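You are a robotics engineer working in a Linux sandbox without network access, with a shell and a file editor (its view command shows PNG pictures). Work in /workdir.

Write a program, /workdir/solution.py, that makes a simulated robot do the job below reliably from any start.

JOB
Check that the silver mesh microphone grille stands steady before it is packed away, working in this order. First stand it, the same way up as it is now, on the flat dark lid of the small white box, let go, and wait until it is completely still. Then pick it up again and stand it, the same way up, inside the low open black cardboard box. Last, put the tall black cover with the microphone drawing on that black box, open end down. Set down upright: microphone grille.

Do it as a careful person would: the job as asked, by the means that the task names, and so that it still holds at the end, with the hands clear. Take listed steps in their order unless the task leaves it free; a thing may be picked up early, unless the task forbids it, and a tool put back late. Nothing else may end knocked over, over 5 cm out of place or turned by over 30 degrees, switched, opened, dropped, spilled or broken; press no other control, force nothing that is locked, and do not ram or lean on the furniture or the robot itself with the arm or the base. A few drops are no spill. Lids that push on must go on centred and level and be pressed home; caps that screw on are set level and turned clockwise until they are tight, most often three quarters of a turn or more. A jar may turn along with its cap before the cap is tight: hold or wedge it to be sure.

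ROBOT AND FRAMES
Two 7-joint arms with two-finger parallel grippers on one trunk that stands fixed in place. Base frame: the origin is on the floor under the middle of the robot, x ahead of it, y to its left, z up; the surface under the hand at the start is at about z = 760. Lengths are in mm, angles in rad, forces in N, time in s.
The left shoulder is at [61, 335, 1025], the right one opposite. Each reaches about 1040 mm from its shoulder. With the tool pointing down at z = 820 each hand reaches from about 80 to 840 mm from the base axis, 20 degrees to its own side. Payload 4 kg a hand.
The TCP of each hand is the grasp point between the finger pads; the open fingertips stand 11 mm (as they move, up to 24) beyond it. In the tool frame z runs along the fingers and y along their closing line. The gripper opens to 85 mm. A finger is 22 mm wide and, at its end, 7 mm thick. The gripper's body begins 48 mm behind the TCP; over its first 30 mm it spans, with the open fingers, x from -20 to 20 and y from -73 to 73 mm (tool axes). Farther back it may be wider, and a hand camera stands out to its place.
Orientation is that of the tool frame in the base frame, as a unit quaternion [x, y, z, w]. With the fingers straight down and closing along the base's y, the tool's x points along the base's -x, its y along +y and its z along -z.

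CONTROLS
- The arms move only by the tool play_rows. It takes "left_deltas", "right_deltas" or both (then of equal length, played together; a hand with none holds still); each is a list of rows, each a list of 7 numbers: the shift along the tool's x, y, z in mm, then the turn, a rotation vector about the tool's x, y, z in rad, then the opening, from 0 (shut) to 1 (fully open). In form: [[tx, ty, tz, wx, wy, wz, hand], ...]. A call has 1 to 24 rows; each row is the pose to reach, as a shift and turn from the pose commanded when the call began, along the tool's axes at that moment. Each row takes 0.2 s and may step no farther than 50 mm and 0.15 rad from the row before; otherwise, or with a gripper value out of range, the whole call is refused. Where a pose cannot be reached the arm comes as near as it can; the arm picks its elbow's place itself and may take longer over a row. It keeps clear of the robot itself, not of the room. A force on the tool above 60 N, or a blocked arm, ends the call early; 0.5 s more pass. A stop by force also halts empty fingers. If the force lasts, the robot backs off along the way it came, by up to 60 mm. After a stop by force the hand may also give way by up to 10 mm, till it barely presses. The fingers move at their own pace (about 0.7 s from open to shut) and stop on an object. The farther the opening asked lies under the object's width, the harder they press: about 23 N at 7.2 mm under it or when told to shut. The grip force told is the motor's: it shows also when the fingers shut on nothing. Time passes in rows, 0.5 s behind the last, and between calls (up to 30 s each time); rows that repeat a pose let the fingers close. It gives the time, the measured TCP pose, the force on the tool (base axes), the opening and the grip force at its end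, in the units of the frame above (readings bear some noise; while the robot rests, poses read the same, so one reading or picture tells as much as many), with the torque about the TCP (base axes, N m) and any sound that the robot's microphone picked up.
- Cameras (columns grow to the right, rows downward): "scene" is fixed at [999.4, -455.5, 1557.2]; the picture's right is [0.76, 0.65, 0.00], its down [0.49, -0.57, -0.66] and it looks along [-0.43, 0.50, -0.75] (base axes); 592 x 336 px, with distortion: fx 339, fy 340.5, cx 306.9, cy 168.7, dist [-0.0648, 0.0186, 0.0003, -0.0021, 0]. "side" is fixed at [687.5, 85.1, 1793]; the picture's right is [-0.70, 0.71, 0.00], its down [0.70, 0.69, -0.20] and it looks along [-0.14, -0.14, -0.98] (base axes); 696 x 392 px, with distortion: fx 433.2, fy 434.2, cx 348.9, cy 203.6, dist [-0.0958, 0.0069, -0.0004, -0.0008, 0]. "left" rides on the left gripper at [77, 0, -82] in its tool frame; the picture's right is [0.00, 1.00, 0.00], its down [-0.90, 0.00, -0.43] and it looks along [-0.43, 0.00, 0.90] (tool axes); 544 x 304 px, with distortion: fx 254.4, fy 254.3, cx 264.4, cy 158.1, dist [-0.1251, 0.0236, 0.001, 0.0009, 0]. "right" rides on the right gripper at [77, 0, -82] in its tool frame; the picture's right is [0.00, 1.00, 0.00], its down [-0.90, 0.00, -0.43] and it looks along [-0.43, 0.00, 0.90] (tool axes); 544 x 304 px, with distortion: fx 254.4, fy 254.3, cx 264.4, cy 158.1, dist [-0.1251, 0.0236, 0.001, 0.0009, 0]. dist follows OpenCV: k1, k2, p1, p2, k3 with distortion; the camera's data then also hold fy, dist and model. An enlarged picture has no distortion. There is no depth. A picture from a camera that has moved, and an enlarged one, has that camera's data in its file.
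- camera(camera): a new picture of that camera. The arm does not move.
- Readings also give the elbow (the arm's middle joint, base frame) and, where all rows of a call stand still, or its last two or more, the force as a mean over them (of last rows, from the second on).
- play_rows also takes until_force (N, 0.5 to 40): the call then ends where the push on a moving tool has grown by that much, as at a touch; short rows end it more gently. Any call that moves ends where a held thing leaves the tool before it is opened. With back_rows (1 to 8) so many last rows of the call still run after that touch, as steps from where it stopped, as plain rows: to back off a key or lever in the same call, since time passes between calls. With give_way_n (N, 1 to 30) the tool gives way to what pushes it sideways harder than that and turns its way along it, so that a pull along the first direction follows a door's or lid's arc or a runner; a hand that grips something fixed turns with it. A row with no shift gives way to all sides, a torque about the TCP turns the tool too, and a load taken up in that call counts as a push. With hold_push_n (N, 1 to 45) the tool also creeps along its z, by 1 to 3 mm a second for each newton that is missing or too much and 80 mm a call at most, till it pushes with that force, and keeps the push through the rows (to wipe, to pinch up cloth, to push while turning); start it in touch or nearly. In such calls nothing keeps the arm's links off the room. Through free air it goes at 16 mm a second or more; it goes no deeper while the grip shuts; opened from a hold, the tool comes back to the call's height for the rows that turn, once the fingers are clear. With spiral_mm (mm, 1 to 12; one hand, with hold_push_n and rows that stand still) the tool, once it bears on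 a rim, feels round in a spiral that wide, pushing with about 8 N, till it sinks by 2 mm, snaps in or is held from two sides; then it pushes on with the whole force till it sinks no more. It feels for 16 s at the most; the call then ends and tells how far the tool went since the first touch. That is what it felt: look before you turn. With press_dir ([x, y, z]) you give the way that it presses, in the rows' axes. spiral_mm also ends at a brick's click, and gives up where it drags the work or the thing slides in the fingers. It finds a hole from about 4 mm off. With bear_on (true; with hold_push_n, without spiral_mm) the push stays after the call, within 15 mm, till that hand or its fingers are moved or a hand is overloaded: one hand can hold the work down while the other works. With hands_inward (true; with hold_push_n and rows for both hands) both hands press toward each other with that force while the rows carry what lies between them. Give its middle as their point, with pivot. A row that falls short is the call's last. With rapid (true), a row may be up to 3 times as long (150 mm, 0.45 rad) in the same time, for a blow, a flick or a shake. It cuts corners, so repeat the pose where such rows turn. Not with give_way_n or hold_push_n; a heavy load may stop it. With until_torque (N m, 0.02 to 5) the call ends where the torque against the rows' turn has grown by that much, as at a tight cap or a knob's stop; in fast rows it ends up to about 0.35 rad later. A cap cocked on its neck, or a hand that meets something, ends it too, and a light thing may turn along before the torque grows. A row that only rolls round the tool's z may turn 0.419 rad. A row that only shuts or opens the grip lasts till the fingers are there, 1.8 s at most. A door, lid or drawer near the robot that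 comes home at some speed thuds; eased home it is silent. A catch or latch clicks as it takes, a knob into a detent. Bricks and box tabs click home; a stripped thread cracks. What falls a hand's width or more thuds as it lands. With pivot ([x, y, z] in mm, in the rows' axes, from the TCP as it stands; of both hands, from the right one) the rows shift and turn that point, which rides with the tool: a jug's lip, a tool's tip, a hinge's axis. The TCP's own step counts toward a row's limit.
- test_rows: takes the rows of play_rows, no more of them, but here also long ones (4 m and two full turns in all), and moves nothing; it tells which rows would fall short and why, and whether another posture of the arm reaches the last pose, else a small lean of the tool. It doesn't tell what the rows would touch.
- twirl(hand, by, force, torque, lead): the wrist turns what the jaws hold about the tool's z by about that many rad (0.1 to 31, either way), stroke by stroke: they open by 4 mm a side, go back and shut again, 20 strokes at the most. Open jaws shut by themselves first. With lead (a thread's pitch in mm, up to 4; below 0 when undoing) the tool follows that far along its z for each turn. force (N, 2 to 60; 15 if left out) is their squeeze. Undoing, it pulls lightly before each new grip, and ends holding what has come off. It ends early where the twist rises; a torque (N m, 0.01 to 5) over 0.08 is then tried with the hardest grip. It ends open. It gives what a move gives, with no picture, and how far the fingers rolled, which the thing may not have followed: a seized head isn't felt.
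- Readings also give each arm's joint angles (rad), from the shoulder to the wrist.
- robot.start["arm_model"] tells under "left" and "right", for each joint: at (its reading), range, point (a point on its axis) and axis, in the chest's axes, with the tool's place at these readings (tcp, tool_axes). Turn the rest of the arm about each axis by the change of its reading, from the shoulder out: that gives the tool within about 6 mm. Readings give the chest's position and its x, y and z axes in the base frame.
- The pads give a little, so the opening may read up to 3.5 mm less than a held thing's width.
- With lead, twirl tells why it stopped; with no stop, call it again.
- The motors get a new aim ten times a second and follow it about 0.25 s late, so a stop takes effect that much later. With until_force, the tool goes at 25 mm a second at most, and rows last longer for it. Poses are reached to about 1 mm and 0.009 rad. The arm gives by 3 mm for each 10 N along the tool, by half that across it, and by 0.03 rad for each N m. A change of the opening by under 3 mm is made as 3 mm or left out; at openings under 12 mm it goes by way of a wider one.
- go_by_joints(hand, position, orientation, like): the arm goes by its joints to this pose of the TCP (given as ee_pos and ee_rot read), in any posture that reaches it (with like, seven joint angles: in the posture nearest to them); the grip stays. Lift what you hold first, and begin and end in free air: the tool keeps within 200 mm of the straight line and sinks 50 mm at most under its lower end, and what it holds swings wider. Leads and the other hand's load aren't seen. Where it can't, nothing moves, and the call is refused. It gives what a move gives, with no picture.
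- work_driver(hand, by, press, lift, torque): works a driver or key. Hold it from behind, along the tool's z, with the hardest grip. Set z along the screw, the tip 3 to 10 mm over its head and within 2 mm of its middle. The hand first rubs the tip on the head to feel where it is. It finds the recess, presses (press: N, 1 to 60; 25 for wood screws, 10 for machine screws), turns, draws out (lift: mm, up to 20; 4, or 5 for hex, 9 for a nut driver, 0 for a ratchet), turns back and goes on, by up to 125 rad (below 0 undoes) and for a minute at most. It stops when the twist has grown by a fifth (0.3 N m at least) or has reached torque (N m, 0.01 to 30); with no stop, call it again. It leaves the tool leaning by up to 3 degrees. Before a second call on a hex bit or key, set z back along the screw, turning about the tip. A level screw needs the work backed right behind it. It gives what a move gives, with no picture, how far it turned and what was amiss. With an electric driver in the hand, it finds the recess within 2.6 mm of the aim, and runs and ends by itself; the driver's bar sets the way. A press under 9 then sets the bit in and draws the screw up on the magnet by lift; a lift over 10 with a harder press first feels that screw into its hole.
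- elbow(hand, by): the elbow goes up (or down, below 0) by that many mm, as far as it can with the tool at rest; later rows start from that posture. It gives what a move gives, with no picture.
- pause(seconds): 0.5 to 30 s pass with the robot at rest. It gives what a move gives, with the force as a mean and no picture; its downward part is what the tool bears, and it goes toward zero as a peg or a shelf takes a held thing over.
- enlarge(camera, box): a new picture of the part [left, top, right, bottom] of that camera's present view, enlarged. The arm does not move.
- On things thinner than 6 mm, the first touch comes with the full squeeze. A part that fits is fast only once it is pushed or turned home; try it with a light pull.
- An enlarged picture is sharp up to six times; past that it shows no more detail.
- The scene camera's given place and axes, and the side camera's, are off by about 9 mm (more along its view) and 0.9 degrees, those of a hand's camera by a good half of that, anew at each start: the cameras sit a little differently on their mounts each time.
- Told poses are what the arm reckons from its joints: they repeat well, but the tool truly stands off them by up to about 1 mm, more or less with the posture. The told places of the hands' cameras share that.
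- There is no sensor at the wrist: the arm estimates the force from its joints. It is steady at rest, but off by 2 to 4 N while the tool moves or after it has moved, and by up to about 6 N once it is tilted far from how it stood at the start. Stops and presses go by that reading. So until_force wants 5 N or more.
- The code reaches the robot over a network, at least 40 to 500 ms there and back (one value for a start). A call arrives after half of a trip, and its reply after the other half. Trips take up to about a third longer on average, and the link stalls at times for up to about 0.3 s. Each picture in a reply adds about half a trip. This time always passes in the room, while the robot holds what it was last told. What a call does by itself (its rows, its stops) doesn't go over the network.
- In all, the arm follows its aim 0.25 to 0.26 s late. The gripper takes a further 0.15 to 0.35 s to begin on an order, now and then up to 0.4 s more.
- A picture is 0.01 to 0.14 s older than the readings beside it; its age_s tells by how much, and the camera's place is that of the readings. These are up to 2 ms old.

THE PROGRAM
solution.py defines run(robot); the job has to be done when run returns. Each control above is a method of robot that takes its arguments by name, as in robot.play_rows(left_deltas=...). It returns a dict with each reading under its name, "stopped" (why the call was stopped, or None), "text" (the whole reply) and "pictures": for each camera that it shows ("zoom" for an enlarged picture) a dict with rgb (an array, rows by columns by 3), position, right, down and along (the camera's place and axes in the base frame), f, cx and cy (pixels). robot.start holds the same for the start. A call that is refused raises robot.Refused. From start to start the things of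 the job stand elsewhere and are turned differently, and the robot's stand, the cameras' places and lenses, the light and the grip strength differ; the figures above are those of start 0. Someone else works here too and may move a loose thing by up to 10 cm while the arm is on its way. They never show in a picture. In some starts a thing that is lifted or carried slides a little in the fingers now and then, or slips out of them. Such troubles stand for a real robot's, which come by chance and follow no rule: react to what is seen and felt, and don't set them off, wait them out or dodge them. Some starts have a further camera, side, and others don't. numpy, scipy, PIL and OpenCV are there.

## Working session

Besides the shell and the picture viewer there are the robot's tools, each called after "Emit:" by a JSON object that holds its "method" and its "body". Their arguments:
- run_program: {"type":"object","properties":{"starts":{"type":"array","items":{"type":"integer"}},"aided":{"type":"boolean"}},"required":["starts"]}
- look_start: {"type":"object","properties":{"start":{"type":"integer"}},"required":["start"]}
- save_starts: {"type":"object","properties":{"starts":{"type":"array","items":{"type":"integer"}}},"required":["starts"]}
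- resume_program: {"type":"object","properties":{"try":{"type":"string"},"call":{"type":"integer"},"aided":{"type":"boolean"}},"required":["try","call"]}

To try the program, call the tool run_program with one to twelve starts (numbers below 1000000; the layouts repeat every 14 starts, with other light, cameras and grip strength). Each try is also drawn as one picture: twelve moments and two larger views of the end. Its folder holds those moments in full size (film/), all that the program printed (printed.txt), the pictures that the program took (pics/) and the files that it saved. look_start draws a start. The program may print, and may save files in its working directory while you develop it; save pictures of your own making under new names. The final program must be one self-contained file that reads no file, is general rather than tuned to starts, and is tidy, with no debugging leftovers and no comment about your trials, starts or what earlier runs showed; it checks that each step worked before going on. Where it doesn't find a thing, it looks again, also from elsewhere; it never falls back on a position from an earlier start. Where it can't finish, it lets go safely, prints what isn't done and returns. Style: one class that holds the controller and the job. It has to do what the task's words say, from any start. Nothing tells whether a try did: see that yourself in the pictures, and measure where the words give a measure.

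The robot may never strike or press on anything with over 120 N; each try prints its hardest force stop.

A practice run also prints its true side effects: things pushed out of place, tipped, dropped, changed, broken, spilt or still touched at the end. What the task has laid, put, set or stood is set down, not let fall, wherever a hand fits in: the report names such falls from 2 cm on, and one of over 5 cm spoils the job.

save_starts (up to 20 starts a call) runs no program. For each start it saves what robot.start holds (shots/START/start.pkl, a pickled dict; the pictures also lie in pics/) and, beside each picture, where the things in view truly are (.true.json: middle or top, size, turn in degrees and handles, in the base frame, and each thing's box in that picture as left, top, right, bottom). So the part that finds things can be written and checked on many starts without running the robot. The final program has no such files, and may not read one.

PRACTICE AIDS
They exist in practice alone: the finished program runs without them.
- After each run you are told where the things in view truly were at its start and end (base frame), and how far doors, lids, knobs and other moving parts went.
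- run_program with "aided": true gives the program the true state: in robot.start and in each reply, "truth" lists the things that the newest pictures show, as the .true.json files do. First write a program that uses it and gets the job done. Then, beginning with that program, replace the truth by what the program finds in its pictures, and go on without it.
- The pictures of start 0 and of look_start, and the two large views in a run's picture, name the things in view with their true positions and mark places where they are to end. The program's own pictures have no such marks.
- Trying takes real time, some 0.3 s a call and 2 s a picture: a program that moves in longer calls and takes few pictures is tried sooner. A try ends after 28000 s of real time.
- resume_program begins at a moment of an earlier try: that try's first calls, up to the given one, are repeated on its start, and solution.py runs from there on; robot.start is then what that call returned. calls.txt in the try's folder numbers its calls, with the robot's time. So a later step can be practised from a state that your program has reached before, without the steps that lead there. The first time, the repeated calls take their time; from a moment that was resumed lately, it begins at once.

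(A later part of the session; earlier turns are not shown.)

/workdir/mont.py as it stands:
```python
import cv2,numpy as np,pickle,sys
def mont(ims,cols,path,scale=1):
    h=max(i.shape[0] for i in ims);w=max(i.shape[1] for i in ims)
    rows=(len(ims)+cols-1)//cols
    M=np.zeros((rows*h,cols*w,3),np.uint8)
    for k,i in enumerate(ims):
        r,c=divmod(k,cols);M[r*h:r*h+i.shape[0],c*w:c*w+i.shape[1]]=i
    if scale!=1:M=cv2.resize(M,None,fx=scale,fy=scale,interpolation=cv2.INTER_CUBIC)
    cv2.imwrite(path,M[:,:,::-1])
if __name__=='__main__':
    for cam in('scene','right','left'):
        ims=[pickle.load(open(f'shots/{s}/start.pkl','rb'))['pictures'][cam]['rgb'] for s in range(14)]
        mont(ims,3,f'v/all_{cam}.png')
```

```bash
cd /workdir; cat src/c_vision.py
```

```text
# ---------------------------------------------------------------- seeing

SHARP = 0.5


def lens_of(picture):
    return np.array([[picture['f'], 0, picture['cx']], [0, picture.get('fy', picture['f']), picture['cy']], [0, 0, 1]])


def make_view(picture, mount_error, desk_tint=None):
    """A picture without distortion, in log colours, with its camera's told and true pose."""
    colours = np.log(picture['rgb'].astype(np.float32) + 12)
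    lens = lens_of(picture)
    if 'dist' in picture:
        taken, margin = lens, np.array([48, 28])
        lens = taken + np.pad(margin[:, None], ((0, 1), (2, 0)))
        size = tuple(int(n) for n in colours.shape[1::-1] + 2 * margin)
        maps = cv2.initUndistortRectifyMap(taken, np.array(picture['dist']), None, lens, size, cv2.CV_32FC1)
        colours = sample(colours, maps)
    camera = pose(picture['position'])
    camera[:3, :3] = np.column_stack([picture['right'], picture['down'], picture['along']])
    brightness, tint = (colours @ BRIGHTNESS_AND_TINT).T
    desk_tone = np.array([np.nanpercentile(brightness, 75), np.nanmedian(tint) if desk_tint is None else desk_tint])
    return SimpleNamespace(colours=colours, lens=lens, told=camera, camera=camera @ mount_error,
                           desk_tone=desk_tone, blurred={})


def blank_fingers(view, tool, opening):
    half, tip = opening / 2, 11 + 13 * np.sqrt(1 - min(opening / 85, 1))
    pad = (half, tip + 2), (half + 10, tip + 2), (half, -20), (half + 16, -20)
    link = (half + 22, tip - 32), (half, tip - 40), (75, -55), (half / 2, -55)
    for side in (-1, 1):
        for outline, width in ((pad, 13), (link, 22)):
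            blank(view, apply(tool, [(x, side * y, z) for x in (-width, width) for y, z in outline]))


def blank(view, points):
    """Leaves out of a view whatever the hull of these points hides."""
    hull = cv2.convexHull(np.clip(project(view, points), -2e4, 2e4).astype(np.int32))
    hidden = cv2.fillConvexPoly(np.zeros(view.colours.shape[:2], np.uint8), hull, 1)
    view.colours[hidden > 0] = np.nan


def project(view, points):
    seen = apply(inverse(view.camera), points) @ view.lens.T
    return seen[..., :2] / np.maximum(seen[..., 2:], 1)


def project_all(view, poses, points):
    """Columns and rows (2 x points x poses) at which a thing's points show, for many poses."""
    matrices = (view.lens @ inverse(view.camera)[:3] @ poses).transpose(1, 2, 0).astype(np.float32)
    seen = np.c_[points, np.ones(len(points))].astype(np.float32) @ matrices
    return seen[:2] / np.maximum(seen[2], 1)


def faces_camera(view, poses, points, facing):
    cameras = np.einsum('nji,nj->in', poses[:, :3, :3], place(view.camera) - place(poses))
    return facing @ cameras > np.sum(facing * points, 1, keepdims=True)


def sample(image, pixels):
    """The colours at these columns and rows; NaN outside the picture."""
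    return cv2.remap(image, pixels[0], pixels[1], cv2.INTER_LINEAR, borderValue=(np.nan,) * 3)


def blurred(view, sigma):
    if sigma not in view.blurred:
        valid = np.isfinite(view.colours).astype(np.float32)
        total, weight = (cv2.GaussianBlur(a, (0, 0), sigma) for a in (np.nan_to_num(view.colours), valid))
        view.blurred[sigma] = total / np.where(valid > 0, weight, np.nan)
    return view.blurred[sigma]


def clarity(thing, poses, view, blur):
    """How clear (0 to 1) each edge piece is at each pose; NaN where it cannot be seen."""
    distance = np.linalg.norm(place(poses).mean(0) + thing.size[2] * UP - place(view.camera))
    gap = 2 ** (round(2 * np.log2(max(blur * view.lens[0, 0] / distance, 0.7))) / 2)
    pieces, count = thing.edges.shape[:2]
    pixels = project_all(view, poses, thing.edges.reshape(-1, 3))
    dx, dy = pixels[:, count - 1::count] - pixels[:, ::count]
    across = np.repeat(np.stack([dy, -dx]) * (gap / (np.hypot(dx, dy) + 1e-6)), count, 1)
    image = blurred(view, 0.7 * gap)
    steps = (sample(image, pixels + across) - sample(image, pixels - across)).reshape(pieces, count, -1, 3)
    size = lambda colour: np.sqrt(np.einsum('...i,...i', colour, colour))
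    step = steps.mean(1)
    strength, scatter = size(step), size(steps - step[:, None]).mean(1)
    shows = faces_camera(view, poses, thing.edges[:, count // 2], thing.edge_facing)
    return np.where(shows, strength / (strength + scatter + 0.1), np.nan)


def off_tone(thing, poses, view):
    """How far (0 to 1) each spot is from its tone at each pose; NaN where it cannot be seen."""
    tone = sample(blurred(view, 2.0), project_all(view, poses, thing.spots)) @ BRIGHTNESS_AND_TINT - view.desk_tone
    miss = np.maximum(thing.tones[:, None, :2] - tone, tone - thing.tones[:, None, 2:]) * (4, 50)
    shows = faces_camera(view, poses, thing.spots, thing.spot_facing)
    return np.where(shows, np.clip(np.maximum(miss[..., 0], miss[..., 1]), 0, 1), np.nan)


def total(measure, poses, views):
    parts = np.array_split(poses, 1 + len(poses) // 500)
    return sum(np.concatenate([np.nansum(measure(part, view), 0) for part in parts]) for view in views)


def edge_merit(thing, poses, views, blur=SHARP):
    return total(lambda part, view: clarity(thing, part, view, blur) - 0.3, poses, views)


def tone_merit(thing, poses, views):
    if not len(thing.spots):
        return np.zeros(len(poses))
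    return total(lambda part, view: 0.25 - off_tone(thing, part, view), poses, views)


def varied(thing, at, changes):
    """Poses changed by (three shifts, three turns) in the thing's own axes, about the middle of its top."""
    top = pose(thing.size[2] * UP)
    return at @ top @ pose(changes[..., :3], changes[..., 3:]) @ inverse(top)


def refine(thing, guess, views, freedom):
    """The pose near a guess that fits best; freedom is by how much it may be varied."""
    random = np.random.default_rng(0)
    best, scatter = np.zeros(6), np.diag(np.square(freedom, dtype=float))
    count = 70 * np.count_nonzero(freedom)
    for blur in np.r_[np.geomspace(max(freedom[0] / 2, SHARP), SHARP, 6), [SHARP] * 4]:
        changes = random.multivariate_normal(best, scatter, count)
        elite = changes[np.argsort(-edge_merit(thing, varied(thing, guess, changes), views, blur))[:count // 10]]
        best, scatter = elite.mean(0), 0.3 * scatter + 0.7 * np.cov(elite.T)
    return varied(thing, guess, best)


def refine_widely(thing, guess, views, freedom, factor):
    """Like refine, but a clearly better fit up to factor times as far off wins."""
    changes = np.random.default_rng(0).normal(size=(6000, 6)) * freedom * factor
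    poses = varied(thing, guess, changes)
    rivals = poses[np.argsort(-edge_merit(thing, poses, views[:1], thing.size[1] / 45))[:5]]
    fits = np.array([refine(thing, start, views, freedom) for start in (guess, *rivals)])
    merits = edge_merit(thing, fits, views)
    return fits[np.argmax(merits)] if merits.max() > 1.2 * merits[0] else fits[0]


def refine_height(thing, at, view):
    """The pose along the line of sight at which a thing's size fits best."""
    sight = apply(at, thing.size[2] * UP) - place(view.camera)
    poses = shifted(at, np.outer(np.linspace(-0.16, 0.16, 33), sight))
    return refine(thing, poses[np.argmax(edge_merit(thing, poses, [view]))], [view], (0.7, 0.7, 0.7, 0, 0, 0))


def candidates(thing, views, centre, reach, count, heights=0):
    """The most promising upright poses within reach (x, y) of a centre and at such heights over it, best first."""
    step = 3 if thing.round else 6
    freedom = np.array([step / 2, step / 2, 0, 0, 0, 0 if thing.round else 5])
    headings = 0 if thing.round else np.arange(-90, 90, 10)
    grid = np.reshape(np.meshgrid(*(np.arange(-r, r + 1, step) for r in reach), heights, headings), (4, -1)).T
    poses = level(centre + grid[:, :3], grid[:, 3])
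    scores = tone_merit(thing, poses, views)
    if len(thing.spots):
        likely = np.argsort(-scores)[:len(poses) // 10]
        poses, scores = poses[likely], scores[likely]
    scores += edge_merit(thing, poses, views, 0.55 * step)
    nudges = np.unique(list(product((-1, 0, 1), repeat=6)) * freedom * 2 / 3, axis=0)
    poses = varied(thing, poses[np.argsort(-scores)[:400], None], nudges).reshape(-1, 4, 4)
    scores = tone_merit(thing, poses, views) + edge_merit(thing, poses, views, 0.2 * step)
    found = []
    for _ in range(count):
        best = poses[np.argmax(scores)]
        scores[np.linalg.norm(place(poses) - place(best), axis=1) < 1.5 * step] = -np.inf
        found.append(refine(thing, best, views, freedom / 2))
    found = np.array(found)
    return found[np.argsort(-edge_merit(thing, found, views) - tone_merit(thing, found, views))]


def match(thing, at, view):
    """(share of the edges facing the camera that are in sight, their mean clarity, mean tone miss)."""
    edges = clarity(thing, at[None], view, SHARP)
    edges = edges[np.isfinite(edges)]
    facing = faces_camera(view, at[None], thing.edges[:, 2], thing.edge_facing).sum()
    tones = off_tone(thing, at[None], view) if len(thing.spots) else np.zeros(0)
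    return (len(edges) / facing, edges.sum() / max(len(edges), 1),
            np.nansum(tones) / max(np.isfinite(tones).sum(), 1))


def recognised(thing, at, view, least_in_sight=0.4):
    in_sight, clear, miss = match(thing, at, view)
    return in_sight > least_in_sight and clear > thing.least_clarity + 0.25 * np.clip(miss - 0.3, 0, 0.4)


def shift_in_view(thing, a, b, view):
    """By how much, across the line of sight, a thing's top differs between two poses."""
    top = thing.edges[thing.edges[..., 2] == thing.size[2]]
    pixels = np.linalg.norm(project(view, apply(a, top)) - project(view, apply(b, top)), axis=1)
    return np.max(pixels * np.linalg.norm(apply(a, top) - place(view.camera), axis=1)) / view.lens[0, 0]


def features(view):
    """Rays (camera axes) and descriptors of a view's distinctive points."""
    grey = view.colours.mean(2) - view.desk_tone[0]
    mask = cv2.erode(np.isfinite(grey).astype(np.uint8), np.ones((9, 9), np.uint8))
    image = np.clip(170 + 100 * np.nan_to_num(grey), 0, 255).astype(np.uint8)
    keys, marks = cv2.SIFT_create(1500, contrastThreshold=0.015, enable_precise_upscale=True).detectAndCompute(image, mask)
    rays = np.array([(*key.pt, 1) for key in keys]) @ inverse(view.lens).T
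    return rays, np.sqrt(marks / marks.sum(1, keepdims=True))


def mount_error(views):
    """How the camera truly sits against its told pose: so that rays to the same points meet."""
    pairs = []
    for (a, (rays_a, marks_a)), (b, (rays_b, marks_b)) in combinations([(v.told, features(v)) for v in views], 2):
        same = [(m.queryIdx, m.trainIdx) for m, other in cv2.BFMatcher().knnMatch(marks_a, marks_b, k=2)
                if m.distance < 0.8 * other.distance]
        if len(same) > 5 and apart(a, b) > 15:
            pairs.append((a, b, rays_a[np.array(same)[:, 0]], rays_b[np.array(same)[:, 1]]))

    def misses(x):
        error, result = pose(x[:3], x[3:]), []
        for a, b, rays_a, rays_b in pairs:
            a, b = a @ error, b @ error
            rays_a, rays_b = rays_a @ a[:3, :3].T, rays_b @ b[:3, :3].T
            plane_a, plane_b = (np.cross(place(b) - place(a), rays) for rays in (rays_a, rays_b))
            result.append(np.sum(plane_a * rays_b, 1) / np.sqrt(np.sum(plane_a ** 2 + plane_b ** 2, 1)))
        return np.concatenate(result) * views[0].lens[0, 0]

    x, likely = np.zeros(6), np.array([5, 5, 5, 0.6, 0.6, 0.6])
    for pixels in (4, 1.5, 0.5, 0.25):
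        kept = np.abs(misses(x)) < 4 * pixels
        x = least_squares(lambda x: np.r_[misses(x)[kept], x / likely * pixels], x,
                          loss='cauchy', f_scale=pixels, x_scale=likely).x
    return pose(x[:3], x[3:])
```

```bash
cd /workdir; cat src/d_robot.py
```

```text
# ---------------------------------------------------------------- the arm and its grasps

SHOULDER = np.array([61.0, 335.0, 1025.0])
UPPER_ARM, FOREARM, HAND = 421.0, 314.0, 310.0
FULLY_OPEN = 85.0
CRUISE = 970.0
TILTS = (55, 60, 50, 65, 45, 70)
BOX_FLOOR = 4.0
SEAT_HEIGHT = {WHITE_BOX.name: WHITE_BOX.size[2], BLACK_BOX.name: BOX_FLOOR}
DESK_MIDDLE, DESK_REACH = np.array([610.0, 20.0, DESK]), (450, 420)
LOOKOUTS = (((420, 150, 1090), -110, 20), ((380, 20, 1080), -55, 35), ((370, 130, 1070), 15, 30),
            ((640, -130, 1020), -5, 55), ((600, 40, 1040), -25, 52))
HAND_OUTLINE = np.array([(0, y, z) for z, half in ((20, 42), (-20, 50), (-50, 70), (-80, 70), (-120, 45), (-170, 45))
                         for y in (-half, 0, half)])


def strain(tool):
    """Zero where the left arm, elbow up, holds this tool pose with ease; else roughly by how much not."""
    wrist = apply(tool, (0, 0, -HAND))
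    span = np.linalg.norm(wrist - SHOULDER)
    out = (wrist - SHOULDER) / span
    raised = (UP - out * out[2]) / np.linalg.norm(out[:2])
    along = (UPPER_ARM ** 2 - FOREARM ** 2 + span ** 2) / (2 * span)
    forearm = (span - along) * out - raised * np.sqrt(max(0, UPPER_ARM ** 2 - along ** 2))
    bend = np.degrees(np.arccos(forearm @ tool[:3, 2] / np.linalg.norm(forearm)))
    excess = (span - 715, 300 - span, 190 - wrist[0], 3 * (bend - 100), 3 * (abs(heading_of(tool) + 60) - 95))
    return np.maximum(excess, 0).sum()


def clearance(tool, thing, at):
    """About how near the hand comes to a box."""
    outside = np.abs(apply(inverse(at) @ tool, HAND_OUTLINE) - thing.size[2] / 2 * UP) - thing.size / 2 - 20 * UP
    return np.linalg.norm(np.maximum(outside, 0), axis=1).min()


def standoff(tool, back, up, right=0):
    """A pose drawn back from another, along its level heading."""
    return shifted(tool, apply(level((0, 0, 0), heading_of(tool)), (-back, -right, up)))


def close_by(a, b):
    return np.linalg.norm((place(a) - place(b))[:2]) < 170 and np.linalg.norm(turn_between(a, b)) < 30


def facing_away(at):
    """The same box pose, with its x axis pointing away from the shoulder."""
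    return at if at[:3, 0] @ (place(at) - SHOULDER) > 0 else at @ level((0, 0, 0), 180)


def bearing(at):
    """The heading from the shoulder to a pose."""
    dx, dy, _ = place(at) - SHOULDER
    return np.degrees(np.arctan2(dy, dx))


def band_grasp(tilt):
    """The tool's pose, in the grille's frame, with the pads on its widest part."""
    return aimed((0, 0, 23), 0, tilt) @ pose((0, 0, -8.7))


def collar_grasp(tilt):
    """The pads on the grille's collar, their lowest corners at its lower edge."""
    return aimed((1, 0, 47), 0, tilt) @ pose((11, 0, -23.7))


def cover_grasp(tilt):
    """The pads on the cover's sides, reaching over its near top edge."""
    return aimed((-COVER.size[0] / 2, 0, COVER.size[2]), 0, tilt) @ pose((0, 0, 26))


class GrillePacker:
    """The controller and the job.  A step that goes wrong raises RuntimeError and is tried anew."""

    def __init__(self, robot):
        self.robot = robot
        self.state = dict(robot.start)
        self.aim = {hand: self.tool(hand) for hand in ('left', 'right')}
        self.opening = FULLY_OPEN
        self.first_picture = robot.start['pictures']['left']
        first_view = make_view(self.first_picture, pose())
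        blank_fingers(first_view, self.tool(), self.state['left_grip_width'])
        self.mount = inverse(self.tool()) @ first_view.told
        self.mount_error = pose()
        self.desk_tint = first_view.desk_tone[1]
        self.calibration_views = [first_view]
        self.overview = []
        self.known = {}
        self.handled = set()
        self.load = None

    # ------------------------------------------------------------ moving

    def call(self, control, **arguments):
        reply = getattr(self.robot, control)(**arguments)
        self.state.update(reply)
        return reply

    def tool(self, hand='left'):
        return pose(self.state[hand + '_ee_pos'], np.degrees(Rotation.from_quat(self.state[hand + '_ee_rot']).as_rotvec()))

    def rows(self, poses, hand='left'):
        opening = self.opening / FULLY_OPEN if hand == 'left' else 1.0
        aim = self.aim[hand]
        return {hand + '_deltas': [np.r_[place(inverse(aim) @ p), np.radians(turn_between(aim, p)), opening].tolist()
                                   for p in poses]}

    def try_move(self, target, step=40, turn=7, hand='left', **options):
        """Goes straight to a pose, so many mm and degrees a row at most; tells whether it got there."""
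        start = self.aim[hand]
        count = int(np.ceil(max(apart(start, target) / step, np.linalg.norm(turn_between(start, target)) / turn, 1)))
        way = [between(start, target, (i + 1) / count) for i in range(count)]
        for first in range(0, count, 24):
            leg = way[first:first + 24]
            stopped = self.call('play_rows', **self.rows(leg, hand), **options)['stopped']
            if not stopped and apart(self.tool(hand), leg[-1]) > 2.5:
                self.call('pause', seconds=1)
            tool = self.tool(hand)
            if stopped or apart(tool, leg[-1]) > 4 or np.linalg.norm(turn_between(tool, leg[-1])) > 2:
                self.aim[hand] = tool
                return False
            self.aim[hand] = between(leg[-1], tool, 0.4)
        return True

    def move(self, target, **options):
        if not self.try_move(target, **options) and (self.state['stopped'] or not self.try_move(target, **options)):
            raise RuntimeError('the hand did not get through: %s' % (self.state['stopped'] or 'out of reach'))

    def grip(self, opening):
        self.opening = opening
        self.call('play_rows', **self.rows([self.aim['left']]))
        return self.state['left_grip_width']

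    def rise(self, height=CRUISE):
        """Goes up to a height, and a little back where straight up is out of reach."""
        aim = self.aim['left']
        climb = height - place(aim)[2]
        if climb > 2:
            self.try_move(min((standoff(aim, back * climb, climb) for back in (0, 0.15, 0.3)), key=strain))

    def carry(self, target):
        """Goes up, across and down to a pose; unless it is close by, over all that stands on the desk."""
        start = self.aim['left']
        height = max(place(start)[2], place(target)[2], 0 if close_by(start, target) else CRUISE)
        self.rise(height)
        self.move(shifted(target, (height - place(target)[2]) * UP), step=30, turn=6)
        if place(target)[2] < height - 2:
            self.move(target, step=25)

    def swing(self, target):
        """Takes the empty hand to a pose, the arm ending with elbow up and wrist unwound."""
        if close_by(self.aim['left'], target):
            return self.carry(target)
        self.rise()
        self.leave_far_side()
        over = standoff(target, max(place(target)[0] - 640, 0), max(CRUISE + 20 - place(target)[2], 0))
        like = [-np.radians(bearing(over @ pose((0, 0, -HAND)))), 0.6, 0, 1.7, 0, 0, 0]
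        try:
            self.call('go_by_joints', hand='left', position=place(over).tolist(), like=like,
                      orientation=Rotation.from_matrix(over[:3, :3]).as_quat().tolist())
            self.aim['left'] = self.tool()
        except self.robot.Refused:
            self.move(over)
        if apart(self.aim['left'], target) > 3:
            self.move(target)

    def leave_far_side(self):
        """Draws the hand back from the crowded far side of the desk."""
        aim = self.aim['left']
        if place(aim)[0] > 660:
            self.move(standoff(aim, place(aim)[0] - 640, max(CRUISE + 20 - place(aim)[2], 0)))

    # ------------------------------------------------------------ looking

    def look(self, points=None, at_load=False):
        """A view from the hand, enlarged round the given points; fingers and load are left out, unless looked at."""
        width, height = self.first_picture['rgb'].shape[1::-1]
        half = np.array([width, height]) / 2
        zoom = 1
        if points is not None:
            points = apply(inverse(self.tool() @ self.mount @ self.mount_error), points)
            pixels = cv2.projectPoints(points, np.zeros(3), np.zeros(3), lens_of(self.first_picture),
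                                       np.array(self.first_picture['dist']))[0][:, 0]
            zoom = np.clip(np.min(2 * half / (np.ptp(pixels, axis=0) * 1.15 + 10)), 1, 6)
        if zoom < 1.3:
            picture = self.call('camera', camera='left')['pictures']['left']
        else:
            middle = np.clip((pixels.min(0) + pixels.max(0)) / 2, half / zoom, 2 * half - half / zoom)
            box = [int(n) for n in (*(middle - half / zoom), *(middle + half / zoom))]
            picture = self.call('enlarge', camera='left', box=box)['pictures']['zoom']
        view = make_view(picture, self.mount_error, self.desk_tint)
        if not at_load:
            blank_fingers(view, self.tool(), self.state['left_grip_width'])
            if self.load:
                blank(view, apply(self.tool() @ self.load.held, self.load.thing.edges.reshape(-1, 3) * 1.04))
        return view

    def calibrate(self, views):
        self.calibration_views += views
        self.mount_error = mount_error(self.calibration_views)
        for view in self.calibration_views:
            view.camera = view.told @ self.mount_error

    def survey(self, sidestep=0):
        self.overview = [] if self.known or sidestep else self.calibration_views[:1]
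        self.grip(FULLY_OPEN)
        views = []
        for position, heading, tilt in LOOKOUTS:
            self.swing(aimed(np.add(position, (0, sidestep, 0)), heading, tilt))
            views.append(self.look())
        self.overview += views
        self.calibrate(views if len(self.calibration_views) < 12 else [])

    def spot(self, thing, guess, reach=120):
        """Looks from where the hand is for a thing within reach of a guess; its pose, or None."""
        wide = self.look()
        for candidate in candidates(thing, [wide], place(guess), (reach, reach), 6)[:3]:
            turn = (heading_of(candidate) - heading_of(guess) + 90) % 180 - 90
            candidate = level(place(candidate), heading_of(guess) + (0 if thing.round else turn))
            close = self.look(apply(candidate, thing.corners))
            found = refine(thing, candidate, [close], (1.5, 1.5, 0, 0, 0, 0 if thing.round else 1.5))
            if thing.round:
                at_any_height = refine_height(thing, found, close)
                found = at_any_height if apart(at_any_height, found) > 7 else found
            if recognised(thing, found, close):
                self.known[thing.name] = found
                return found
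        return None

    def search(self, thing):
        """Looks the whole desk over, from ever other places, until the thing is recognised."""
        for sidestep in (0, 60, -60):
            if sidestep or not self.overview:
                self.survey(sidestep)
            heights = np.arange(0, 52, 10) if thing.round and (sidestep or thing.name in self.handled) else 0
            for guess in candidates(thing, self.overview, DESK_MIDDLE, DESK_REACH, 8, heights)[:3]:
                view = max(self.overview[-len(LOOKOUTS):], key=lambda v: edge_merit(thing, guess[None], [v])[0])
                self.swing(view.told @ inverse(self.mount))
                found = self.spot(thing, guess, 18)
                if found is not None:
                    return found
        raise RuntimeError('the %s was not found' % thing.name)

    def find(self, thing, viewpoint):
        """Goes to viewpoint(the thing's pose) and measures the thing from there."""
        guess = self.known.get(thing.name)
        for _ in range(4):
            guess = self.search(thing) if guess is None else guess
            self.swing(viewpoint(guess))
            found = self.spot(thing, guess)
            if found is None:
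                self.overview = []
                del self.known[thing.name]
            elif apart(found, guess) < 15:
                return found
            guess = found
        raise RuntimeError('the %s does not stay in sight' % thing.name)

    def fit_load(self, thing, guess):
        """Close views of a thing in the fingers, and the pose that fits them best."""
        views = [self.look(apply(guess, part), at_load=True) for part in (thing.corners, *thing.details)]
        freedom = np.array([1.5, 0.7, 1.5, 0, 2, 0 if thing.round else 0.5])
        found = refine_widely(thing, guess, views, freedom, (3, 1, 3, 1, 4, 1))
        if match(thing, found, views[0])[1] < 0.9 * thing.least_clarity:
            raise RuntimeError('the %s does not show in the fingers' % thing.name)
        return views, refine(thing, found, views, freedom / 2)

    def check_load(self):
        """Tells where the load is, allowing for any slide in the fingers since it was taken."""
        load = self.load
        for _ in range(2):
            if abs(self.state['left_grip_width'] - load.width) > 6:
                raise RuntimeError('the %s slipped out' % load.thing.name)
            guess = self.tool() @ load.held @ load.fit_bias
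            views, found = self.fit_load(load.thing, guess)
            if shift_in_view(load.thing, guess, found, views[0]) < (1.1 if load.thing.round else 1.5):
                break
            load.held = inverse(self.tool()) @ found @ inverse(load.fit_bias)
        return self.tool() @ load.held

    # ------------------------------------------------------------ picking and placing

    def take(self, thing, at, grasp, opening, width, squeeze):
        """Picks up the thing standing at a pose, looking again at each stage of the way down."""
        self.grip(opening)
        for back, up in ((10, 50), (0, 0), (0, 0)):
            self.move(standoff(at @ grasp, back, up), step=30 if up else 10, **({} if up else {'until_force': 10}))
            before, at = at, self.spot(thing, at, 30)
            if at is None or apart(at, before) > 12:
                raise RuntimeError('the %s has moved' % thing.name)
            if not up and apart(at, before) < 2:
                break
        self.handled.add(thing.name)
        if abs(self.grip(width - squeeze) - width) > 2.5 or self.state['left_grasp_force'] < 2:
            raise RuntimeError('the %s is not gripped' % thing.name)
        at = shifted(at, -place(inverse(self.tool()) @ at)[1] * self.tool()[:3, 1])
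        views, fit = self.fit_load(thing, at)
        at = refine(thing, at, views, (1.5, 0.7, 0, 0, 0, 0 if thing.round else 0.5))
        self.load = SimpleNamespace(thing=thing, held=inverse(self.tool()) @ at, fit_bias=inverse(at) @ fit,
                                    width=width, origin=at, release=FULLY_OPEN)
        self.move(shifted(self.aim['left'], 12 * UP), step=6)
        if place(self.check_load())[2] < place(at)[2] + 6:
            raise RuntimeError('the %s did not come up' % thing.name)

    def holding(self, at):
        """The tool pose that puts the load at a pose."""
        return at @ inverse(self.load.held)

    def glance(self, box, goal, back, up, right):
        """Measures a box anew, from a place where the load does not hide it."""
        self.carry(standoff(self.holding(goal), back, up, right))
        self.check_load()
        at = self.spot(box, self.known[box.name])
        if at is None:
            raise RuntimeError('the %s is gone from its place' % box.name)
        return at

    def still_there(self, box):
        """Tells whether what shows of a box beside the load is where it was."""
        at = self.known[box.name]
        view = self.look(apply(at, box.corners))
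        seen = refine(box, at, [view], (1.5, 1.5, 0, 0, 0, 0.7))
        return recognised(box, seen, view, 0.12) and apart(seen, at) < 3

    def confirm(self, box, goal_on, height):
        """The grille's goal on a box, once the box has been seen twice in the same place."""
        at = self.known[box.name]
        if apart(self.tool(), at) < 200 and self.still_there(box):
            return goal_on(at)
        for _ in range(4):
            self.carry(standoff(self.holding(goal_on(at)), 80, height))
            self.check_load()
            if self.still_there(box):
                return goal_on(at)
            before, at = at, self.glance(box, goal_on(at), 130, height + 30, 110)
            if apart(at, before) < 3:
                return goal_on(at)
        raise RuntimeError('the %s keeps moving' % box.name)

    def set_down(self, at, height):
        """Lowers the grille from some height over its place till it is felt to stand there, and lets go."""
        for _ in range(3):
            self.carry(self.holding(shifted(at, height * UP)))
            if self.try_move(self.holding(shifted(at, 11 * UP)), step=10, turn=3, until_force=8):
                self.check_load()
                if self.try_move(self.holding(shifted(at, -9 * UP)), step=2.5, turn=2, until_force=5):
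                    continue
            felt = self.check_load()
            if abs(place(felt)[2] - place(at)[2]) < 5 and lean_of(felt) < 10:
                return self.let_go(level(place(felt), heading_of(at)))
        raise RuntimeError('the grille did not come down on its place')

    def let_go(self, at):
        self.known[self.load.thing.name] = at
        self.grip(self.load.release)
        self.load = None
        self.move(shifted(self.aim['left'], 25 * UP), step=8)

    # ------------------------------------------------------------ the job

    def stands_at(self, box, grille):
        """Tells whether the grille stands on the white box's lid, or on the black box's floor."""
        x, y, z = np.abs(place(inverse(self.known[box.name]) @ grille) - SEAT_HEIGHT[box.name] * UP)
        return x < box.size[0] / 2 - 15 and y < box.size[1] / 2 - 15 and z < 12

    def plan_grille(self, at, grasp, goal):
        """The grille's pose, turned to the heading best for taking it to a goal, and the grasp."""
        def cost(option):
            heading, tilt = option
            tool = level(place(at), heading) @ grasp(tilt)
            crowding = sum(max(0, 30 - clearance(tool, thing, self.known[thing.name])) for thing in in_the_way)
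            strains = strain(tool) + strain(standoff(tool, 50, CRUISE - place(tool)[2])) + strain(goal @ grasp(tilt))
            return 5 * strains + 10 * crowding + abs(heading - heading_of(goal)) + 3 * abs(tilt - TILTS[0])

        boxes = [box for box in (WHITE_BOX, BLACK_BOX) if box.name in self.known]
        in_the_way = [COVER] * (COVER.name in self.known) + boxes * (not any(self.stands_at(box, at) for box in boxes))
        heading, tilt = min(product(heading_of(goal) + np.arange(-130, 70, 10), TILTS), key=cost)
        return level(place(at), heading), grasp(tilt)

    def find_grille(self, goal):
        def viewpoint(at):
            tool = np.matmul(*self.plan_grille(at, band_grasp, goal))
            return standoff(tool, 50, CRUISE - 15 - place(tool)[2])

        at = self.find(GRILLE, viewpoint)
        if self.stands_at(BLACK_BOX, at):
            at[2, 3] = DESK + BOX_FLOOR
        return at

    def take_grille(self, at, goal, by_collar):
        """Takes the grille by its widest part, or by its collar, which leaves the fingers above the black box."""
        grasp, opening, width = (collar_grasp, 48, 31.4) if by_collar else (band_grasp, 66, 47.4)
        self.take(GRILLE, *self.plan_grille(at, grasp, goal), opening, width, 4)
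        self.load.release = width + (7 if by_collar else 17)

    def find_box(self, box):
        return self.find(box, lambda at: standoff(aimed(place(at), bearing(at), TILTS[0]), 100, 180))

    def stand_on_lid(self):
        def on_lid(box):
            return level(place(box) + WHITE_BOX.size[2] * UP, bearing(box))

        goal = on_lid(self.find_box(WHITE_BOX))
        self.calibrate([self.look()])
        at = self.find_grille(goal)
        self.take_grille(at, goal, by_collar=self.stands_at(BLACK_BOX, at))
        self.set_down(self.confirm(WHITE_BOX, on_lid, 35), 25)
        self.move(standoff(self.aim['left'], 40, 40), step=20)
        self.wait_till_still(self.known[GRILLE.name])

    def wait_till_still(self, goal):
        before = None
        for _ in range(8):
            self.call('pause', seconds=2)
            now = self.spot(GRILLE, goal, 36)
            if now is None or not self.stands_at(WHITE_BOX, now):
                break
            if before is not None and apart(before, now) < 0.4:
                return
            before = now
        raise RuntimeError('the grille does not stand still on the lid')

    def stand_in_box(self):
        def in_box(box):
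            return facing_away(box) @ pose((-15, 0, BOX_FLOOR))

        goal = in_box(self.find_box(BLACK_BOX))
        at = self.find_grille(goal)
        inside = self.stands_at(BLACK_BOX, at)
        if not inside and not self.stands_at(WHITE_BOX, at):
            self.stand_on_lid()
            at = self.find_grille(goal)
        self.take_grille(at, goal, by_collar=True)
        if inside:
            self.set_down(goal, 12)
        else:
            self.set_down(self.confirm(BLACK_BOX, in_box, 60), 59)
        self.grip(FULLY_OPEN)
        self.find_box(BLACK_BOX)
        self.calibrate([self.look()])
        grille = self.spot(GRILLE, self.known[GRILLE.name], 36)
        if grille is None or not self.stands_at(BLACK_BOX, grille):
            raise RuntimeError('the grille does not stand in the black box')

    def plan_cover(self, at, box):
        """The cover's pose, turned to the end best for taking it to the box, and the grasp."""
        def cost(option):
            grasp = cover_grasp(option[1])
            tool = option[0] @ grasp
            strains = strain(tool) + strain(standoff(tool, 20, 120)) + strain(shifted(box @ grasp, 70 * UP))
            return strains + abs(option[1] - TILTS[0])

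        at, tilt = min(product((at, at @ level((0, 0, 0), 180)), TILTS), key=cost)
        return at, cover_grasp(tilt)

    def covered(self):
        """Tells whether the cover stands level and all the way down where the black box is."""
        seat = facing_away(self.known[BLACK_BOX.name]) @ pose(BOX_FLOOR * UP)
        self.swing(standoff(seat @ cover_grasp(TILTS[0]), 50, 70))
        view = self.look(apply(seat, COVER.corners))
        cover = refine_widely(COVER, seat, [view], np.array([3, 2, 2, 1, 1, 1.5]), 2)
        top = apply(inverse(seat) @ cover, COVER.size[2] * UP) - COVER.size[2] * UP
        return recognised(COVER, cover, view) and np.all(np.abs(top) < (15, 12, 6)) and lean_of(cover) < 5

    def cover_box(self):
        if COVER.name in self.handled and self.covered():
            return
        box = facing_away(self.find_box(BLACK_BOX))
        found = self.find(COVER, lambda at: standoff(np.matmul(*self.plan_cover(at, box)), 20, 120))
        self.take(COVER, *self.plan_cover(found, box), FULLY_OPEN, 70.2, 2.7)
        for tries in range(4):
            seen = self.glance(BLACK_BOX, box, 100, 100, 210)
            if tries or apart(seen, box) > 4:
                box = facing_away(seen)
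            self.carry(standoff(self.holding(box), 100, 100))
            self.check_load()
            self.move(self.holding(shifted(box, 72 * UP)), step=25)
            if self.fit_cover(box):
                break
            self.move(shifted(self.aim['left'], (place(box)[2] + 72 - place(self.check_load())[2]) * UP), step=8)
        else:
            raise RuntimeError('the cover does not go over the box')
        self.let_go(box)
        if not self.covered():
            raise RuntimeError('the cover does not sit on the box')

    def fit_cover(self, box):
        """Hooks the leaning cover over a corner of the box, levels it and slides it home; tells whether it went."""
        corner = np.array([-56, -31, 0.0])

        def at(x, y, z, roll=0, pitch=0):
            return self.holding(box @ pose(corner + (x, y, BLACK_BOX.size[2] + z), (roll, -pitch, 0)) @ pose(-corner))

        self.move(at(-4, -3, 9, 7, 4), step=8, turn=2)
        self.check_load()
        held = self.load.held
        for stage in ((-4, -3, -5, 7, 4), (3, -3, -5, 7, 4), (2.5, -3, -5, 7), (2.5, 3, -5, 7), (2.2, 2.4, -5), (2, 2, -16)):
            if not self.try_move(at(*stage), step=2.5, turn=1, until_force=7):
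                return False
        self.check_load()
        if apart(held, self.load.held) > 4:
            return False
        self.try_move(at(2, 2, BOX_FLOOR - BLACK_BOX.size[2] - 4), step=4, turn=1, until_force=6)
        return place(self.check_load())[2] < DESK + BOX_FLOOR + 3

    def recover(self):
        """Puts a load that is still held back where it stood, and takes the hand clear."""
        if self.load and abs(self.call('pause', seconds=0.5)['left_grip_width'] - self.load.width) < 6 \
                and self.state['left_grasp_force'] > 2:
            origin = self.load.origin
            try:
                if np.linalg.norm(place(self.tool() @ self.load.held)[:2] - place(origin)[:2]) > 15:
                    self.carry(self.holding(shifted(origin, 40 * UP)))
                self.try_move(self.holding(shifted(origin, -UP)), step=5, turn=3, until_force=6)
                self.let_go(origin)
            except RuntimeError as trouble:
                print('While putting it back:', trouble)
        self.load = None
        self.grip(max(self.opening, min(self.state['left_grip_width'] + 7, FULLY_OPEN)))
        self.try_move(shifted(self.aim['left'], 30 * UP), step=10)

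    def attempt(self, step):
        for _ in range(5):
            try:
                step()
                return True
            except (RuntimeError, self.robot.Refused) as trouble:
                print('Setback:', trouble)
                self.recover()
        return False

    def prepare(self):
        self.move(aimed((420, -400, 1330), 160, -45), hand='right')
        for thing in (WHITE_BOX, BLACK_BOX, COVER, GRILLE):
            if thing.name not in self.known:
                self.search(thing)

    def withdraw(self):
        self.rise()
        self.leave_far_side()

    def run(self):
        steps = ((self.prepare, 'finding the things'),
                 (self.stand_on_lid, 'standing the grille on the white box'),
                 (self.stand_in_box, 'standing the grille in the black box'),
                 (self.cover_box, 'putting the cover on the black box'))
        for number, (step, _) in enumerate(steps):
            if not self.attempt(step):
                print('Not done:', '; '.join(name for _, name in steps[number:]))
                break
        else:
            print('Done: the grille stood steady and is packed under its cover.')
        self.attempt(self.withdraw)


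def run(robot):
    GrillePacker(robot).run()
```

```bash
cd /workdir; cat src/z_dev.py; cat dv.py; cat lg.sh; cat ed.py; ls; ls runs
```

```text
import pickle as _pk, traceback as _tb, builtins as _bi
np.set_printoptions(precision=1,suppress=True,linewidth=200)
_N={'grille':'microphone grille','cover':'microphone box lid','white box':'cable box lid','black box':'microphone box'}
_D=SimpleNamespace(log=None,T={},rec=[],n=0,ev=[],pic=0,t=0)
def _P(*a): _bi.print('%3d %5.1f'%(_D.n,_D.t),*a,file=_D.log,flush=True)
def print(*a): _P('PRINT',*a);_bi.print(*a)
def _err(thing,p):
    t=_D.T.get(_N[thing.name])
    if not t or p is None:return None
    c=apply(p,(0,0,thing.size[2]/2));e=c-t['centre']
    if thing is WHITE_BOX:e[2]=0
    return np.r_[e,0 if thing.round else (heading_of(p)-t['yaw']+45)%90-45,lean_of(p),t['tilt']]
_rec=recognised
def recognised(thing,at,view,*a):
    r=_rec(thing,at,view,*a);e=_err(thing,at);m=match(thing,at,view)
    _P('   see' if r else '   NOT',thing.name,'pic',_D.pic,place(at),'err',e,'m %.2f %.2f %.2f'%m)
    _D.ev.append(dict(pic=_D.pic,thing=thing.name,at=at,err=e,m=m,ok=r,where=[f.name for f in _tb.extract_stack()[-6:-1]]));return r
class Dev(GrillePacker):
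    def call(s,control,**k):
        r=super().call(control,**k);_D.n+=1;_D.t=r.get('time_s',_D.t)
        for t in r.get('truth',[]):
            if 'centre' in t and t['name'] in _N.values():
                o=_D.T.get(t['name'])
                if o and not s.load and np.linalg.norm(np.subtract(o['centre'],t['centre']))>6:_P('MOVED',t['name'],o['centre'],o['yaw'],'->',t['centre'],t['yaw'],t['tilt'])
                _D.T[t['name']]=t
        if control in('camera','enlarge'):
            _D.pic+=1;_D.rec.append(dict(tool=s.tool(),w=s.state['left_grip_width'],T=dict(_D.T),load=s.load and (s.load.thing.name,s.load.held),me=s.mount_error,tint=s.desk_tint,n=_D.n))
        elif 'right_deltas' not in k:
            extra=[l for l in r['text'].split('\n') if not l.startswith(('left_','right_','time','chest','truth','stopped')) and 'joints allow' not in l]
            T=s.tool();_P(control[:4],place(T),'az %.0f t %.0f'%(heading_of(T),180-lean_of(T)),'F',r.get('left_ft_force'),'w',r.get('left_grip_width'),r.get('left_grasp_force'),'q',np.array(r.get('left_joint angles')),'el %.0f'%r['left_elbow'][2],('STOP '+r['stopped'][:90]) if r['stopped'] else '',extra or '')
        return r
    def calibrate(s,v):
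        super().calibrate(v);_P('cal',np.round(place(s.mount_error),2).tolist(),np.round(turn_between(pose(),s.mount_error),2).tolist())
    def attempt(s,step): _P('=====',step.__name__);return super().attempt(step)
def run(robot):
    _D.log=open('log.txt','w')
    try:Dev(robot).run()
    finally:_pk.dump((_D.rec,_D.ev),open('rec.pkl','wb'))
_cl=Dev.check_load
def _check(s):
    th=s.load.thing;g=s.tool()@s.load.held;r=_cl(s)
    _P('   load',th.name,'pic',_D.pic,place(r),'err',_err(th,r),'shift',place(inverse(g)@r),turn_between(g,r));_D.ev.append(dict(pic=_D.pic,thing=th.name,at=r,err=_err(th,r),m=(0,0,0),ok=True,where=['load']));return r
Dev.check_load=_check
import glob,json,time,pickle
exec(''.join(open(f'/workdir/src/{n}.py').read() for n in('a_geometry','b_shapes','c_vision')))
import lib,cal
from mont import mont
np.set_printoptions(precision=2,suppress=True,linewidth=170)
MOUNT=pose((77,0,-82));a=np.radians(25.5);MOUNT[:3,:3]=np.array([[0,1,0],[-np.cos(a),0,-np.sin(a)],[-np.sin(a),0,np.cos(a)]]).T
def lv(path,opening=85):
    p=lib.loadpic(path);c=pose(p['position']);c[:3,:3]=np.column_stack([p['right'],p['down'],p['along']])
    v=make_view(p,pose());blank_fingers(v,c@inverse(MOUNT),opening);return v
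def truth(k):
    T={}
    for f in glob.glob(f'shots/{k}/pics/*.true.json')+glob.glob(f'shots/{k}/*.true.json'):
        d=json.load(open(f))
        for t in (d if isinstance(d,list) else d.get('things',[])):
            if 'centre' in t:T[t['name']]=t
    return T
NAMES={'grille':'microphone grille','cover':'microphone box lid','white box':'cable box lid','black box':'microphone box'}
def draw(view,items=(),scale=1):
    i=lib.gam(np.clip(np.nan_to_num(np.exp(view.colours)-12,nan=255),0,255).astype(np.uint8))
    i=cv2.resize(i,None,fx=scale,fy=scale,interpolation=cv2.INTER_CUBIC)
    for th,p in items:
        c=clarity(th,p[None],view,.5)[:,0];px=(project(view,apply(p,th.edges))+.5)*scale-.5
        for s,v in zip(px,c):
            if np.isfinite(v):
                for u in s:cv2.circle(i,(int(u[0]*16),int(u[1]*16)),12,(0,255,0) if v>.45 else (255,255,0) if v>.3 else (255,0,0),-1,cv2.LINE_AA,4)
    return i
class Run:
    def __init__(s,name):
        s.d=glob.glob(f'/workdir/runs/{name}*')[0];s.rec,s.ev=pickle.load(open(s.d+'/rec.pkl','rb'))
        s.f=[f for f in sorted(glob.glob(s.d+'/pics/*.png')) if not f.split('/')[-1].startswith('000')]
    def view(s,n,hide=False,fingers=True):
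        r=s.rec[n-1];v=make_view(lib.loadpic(s.f[n-1]),r['me'],r.get('tint'));v.r=r
        if fingers and (hide or not r['load']):blank_fingers(v,r['tool'],r['w'])
        if hide and r['load']:blank(v,apply(r['tool']@r['load'][1],TH[r['load'][0]].corners*1.03))
        return v
    def shot(s,n,hide=False,extra=()):
        i=draw(s.view(n,hide),[(TH[e['thing']],e['at']) for e in s.ev if e['pic']==n]+list(extra));i=cv2.resize(i,(544,304),interpolation=cv2.INTER_AREA)
        cv2.putText(i,str(n),(5,20),0,.6,(255,128,0),2);return i
TH={t.name:t for t in(GRILLE,WHITE_BOX,BLACK_BOX,COVER)}

def tpose(r,th):
    t=r['T'][NAMES[th.name]];return level(np.r_[t['centre'][:2],t['foot_top_z'][0]],t['yaw']+(0 if th is WHITE_BOX else 90)),t['tilt']
# lg.sh run from to : compact log
cat /workdir/runs/$1*/log.txt | sed 's/ q \[.*el [0-9]*//; s/  */ /g; s/\[ /[/g; s/stopped in row//' | awk -v a=${2:-0} -v b=${3:-9999} '$1>=a && $1<=b' | cut -c1-${4:-130}
def sub(f,*pairs):
    f='/workdir/src/'+f;s=open(f).read()
    for a,b in pairs:
        assert s.count(a)==1,(a,s.count(a));s=s.replace(a,b)
    open(f,'w').write(s)
__pycache__
aided2.py
b1.py
b2.py
b2.sh
b3.py
base.py
cal.py
dv.py
ed.py
exp8.py
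exp9.py
keep_016_dev.py
kin.py
lg.sh
lib.py
mk.sh
mont.py
o1.txt
o2.txt
pics
runs
shots
solution.py
src
st.py
st2.py
start0
t1.py
t2.py
t3.py
t4.py
t5.py
t6.py
v
002_start3
002_start7
003_start0
004_start0
005_start0
006_start1
006_start2
006_start4
006_start8
007_start2
008_start2
009_start2
010_start0
010_start1
011_start0
012_start0
013_start15
013_start18
014_start15
014_start18
015_start15
015_start18
016_start15
016_start18
017_start14
017_start16
017_start17
017_start19
017_start20
017_start21
017_start22
017_start23
017_start24
017_start25
017_start26
017_start27
018_start8
```

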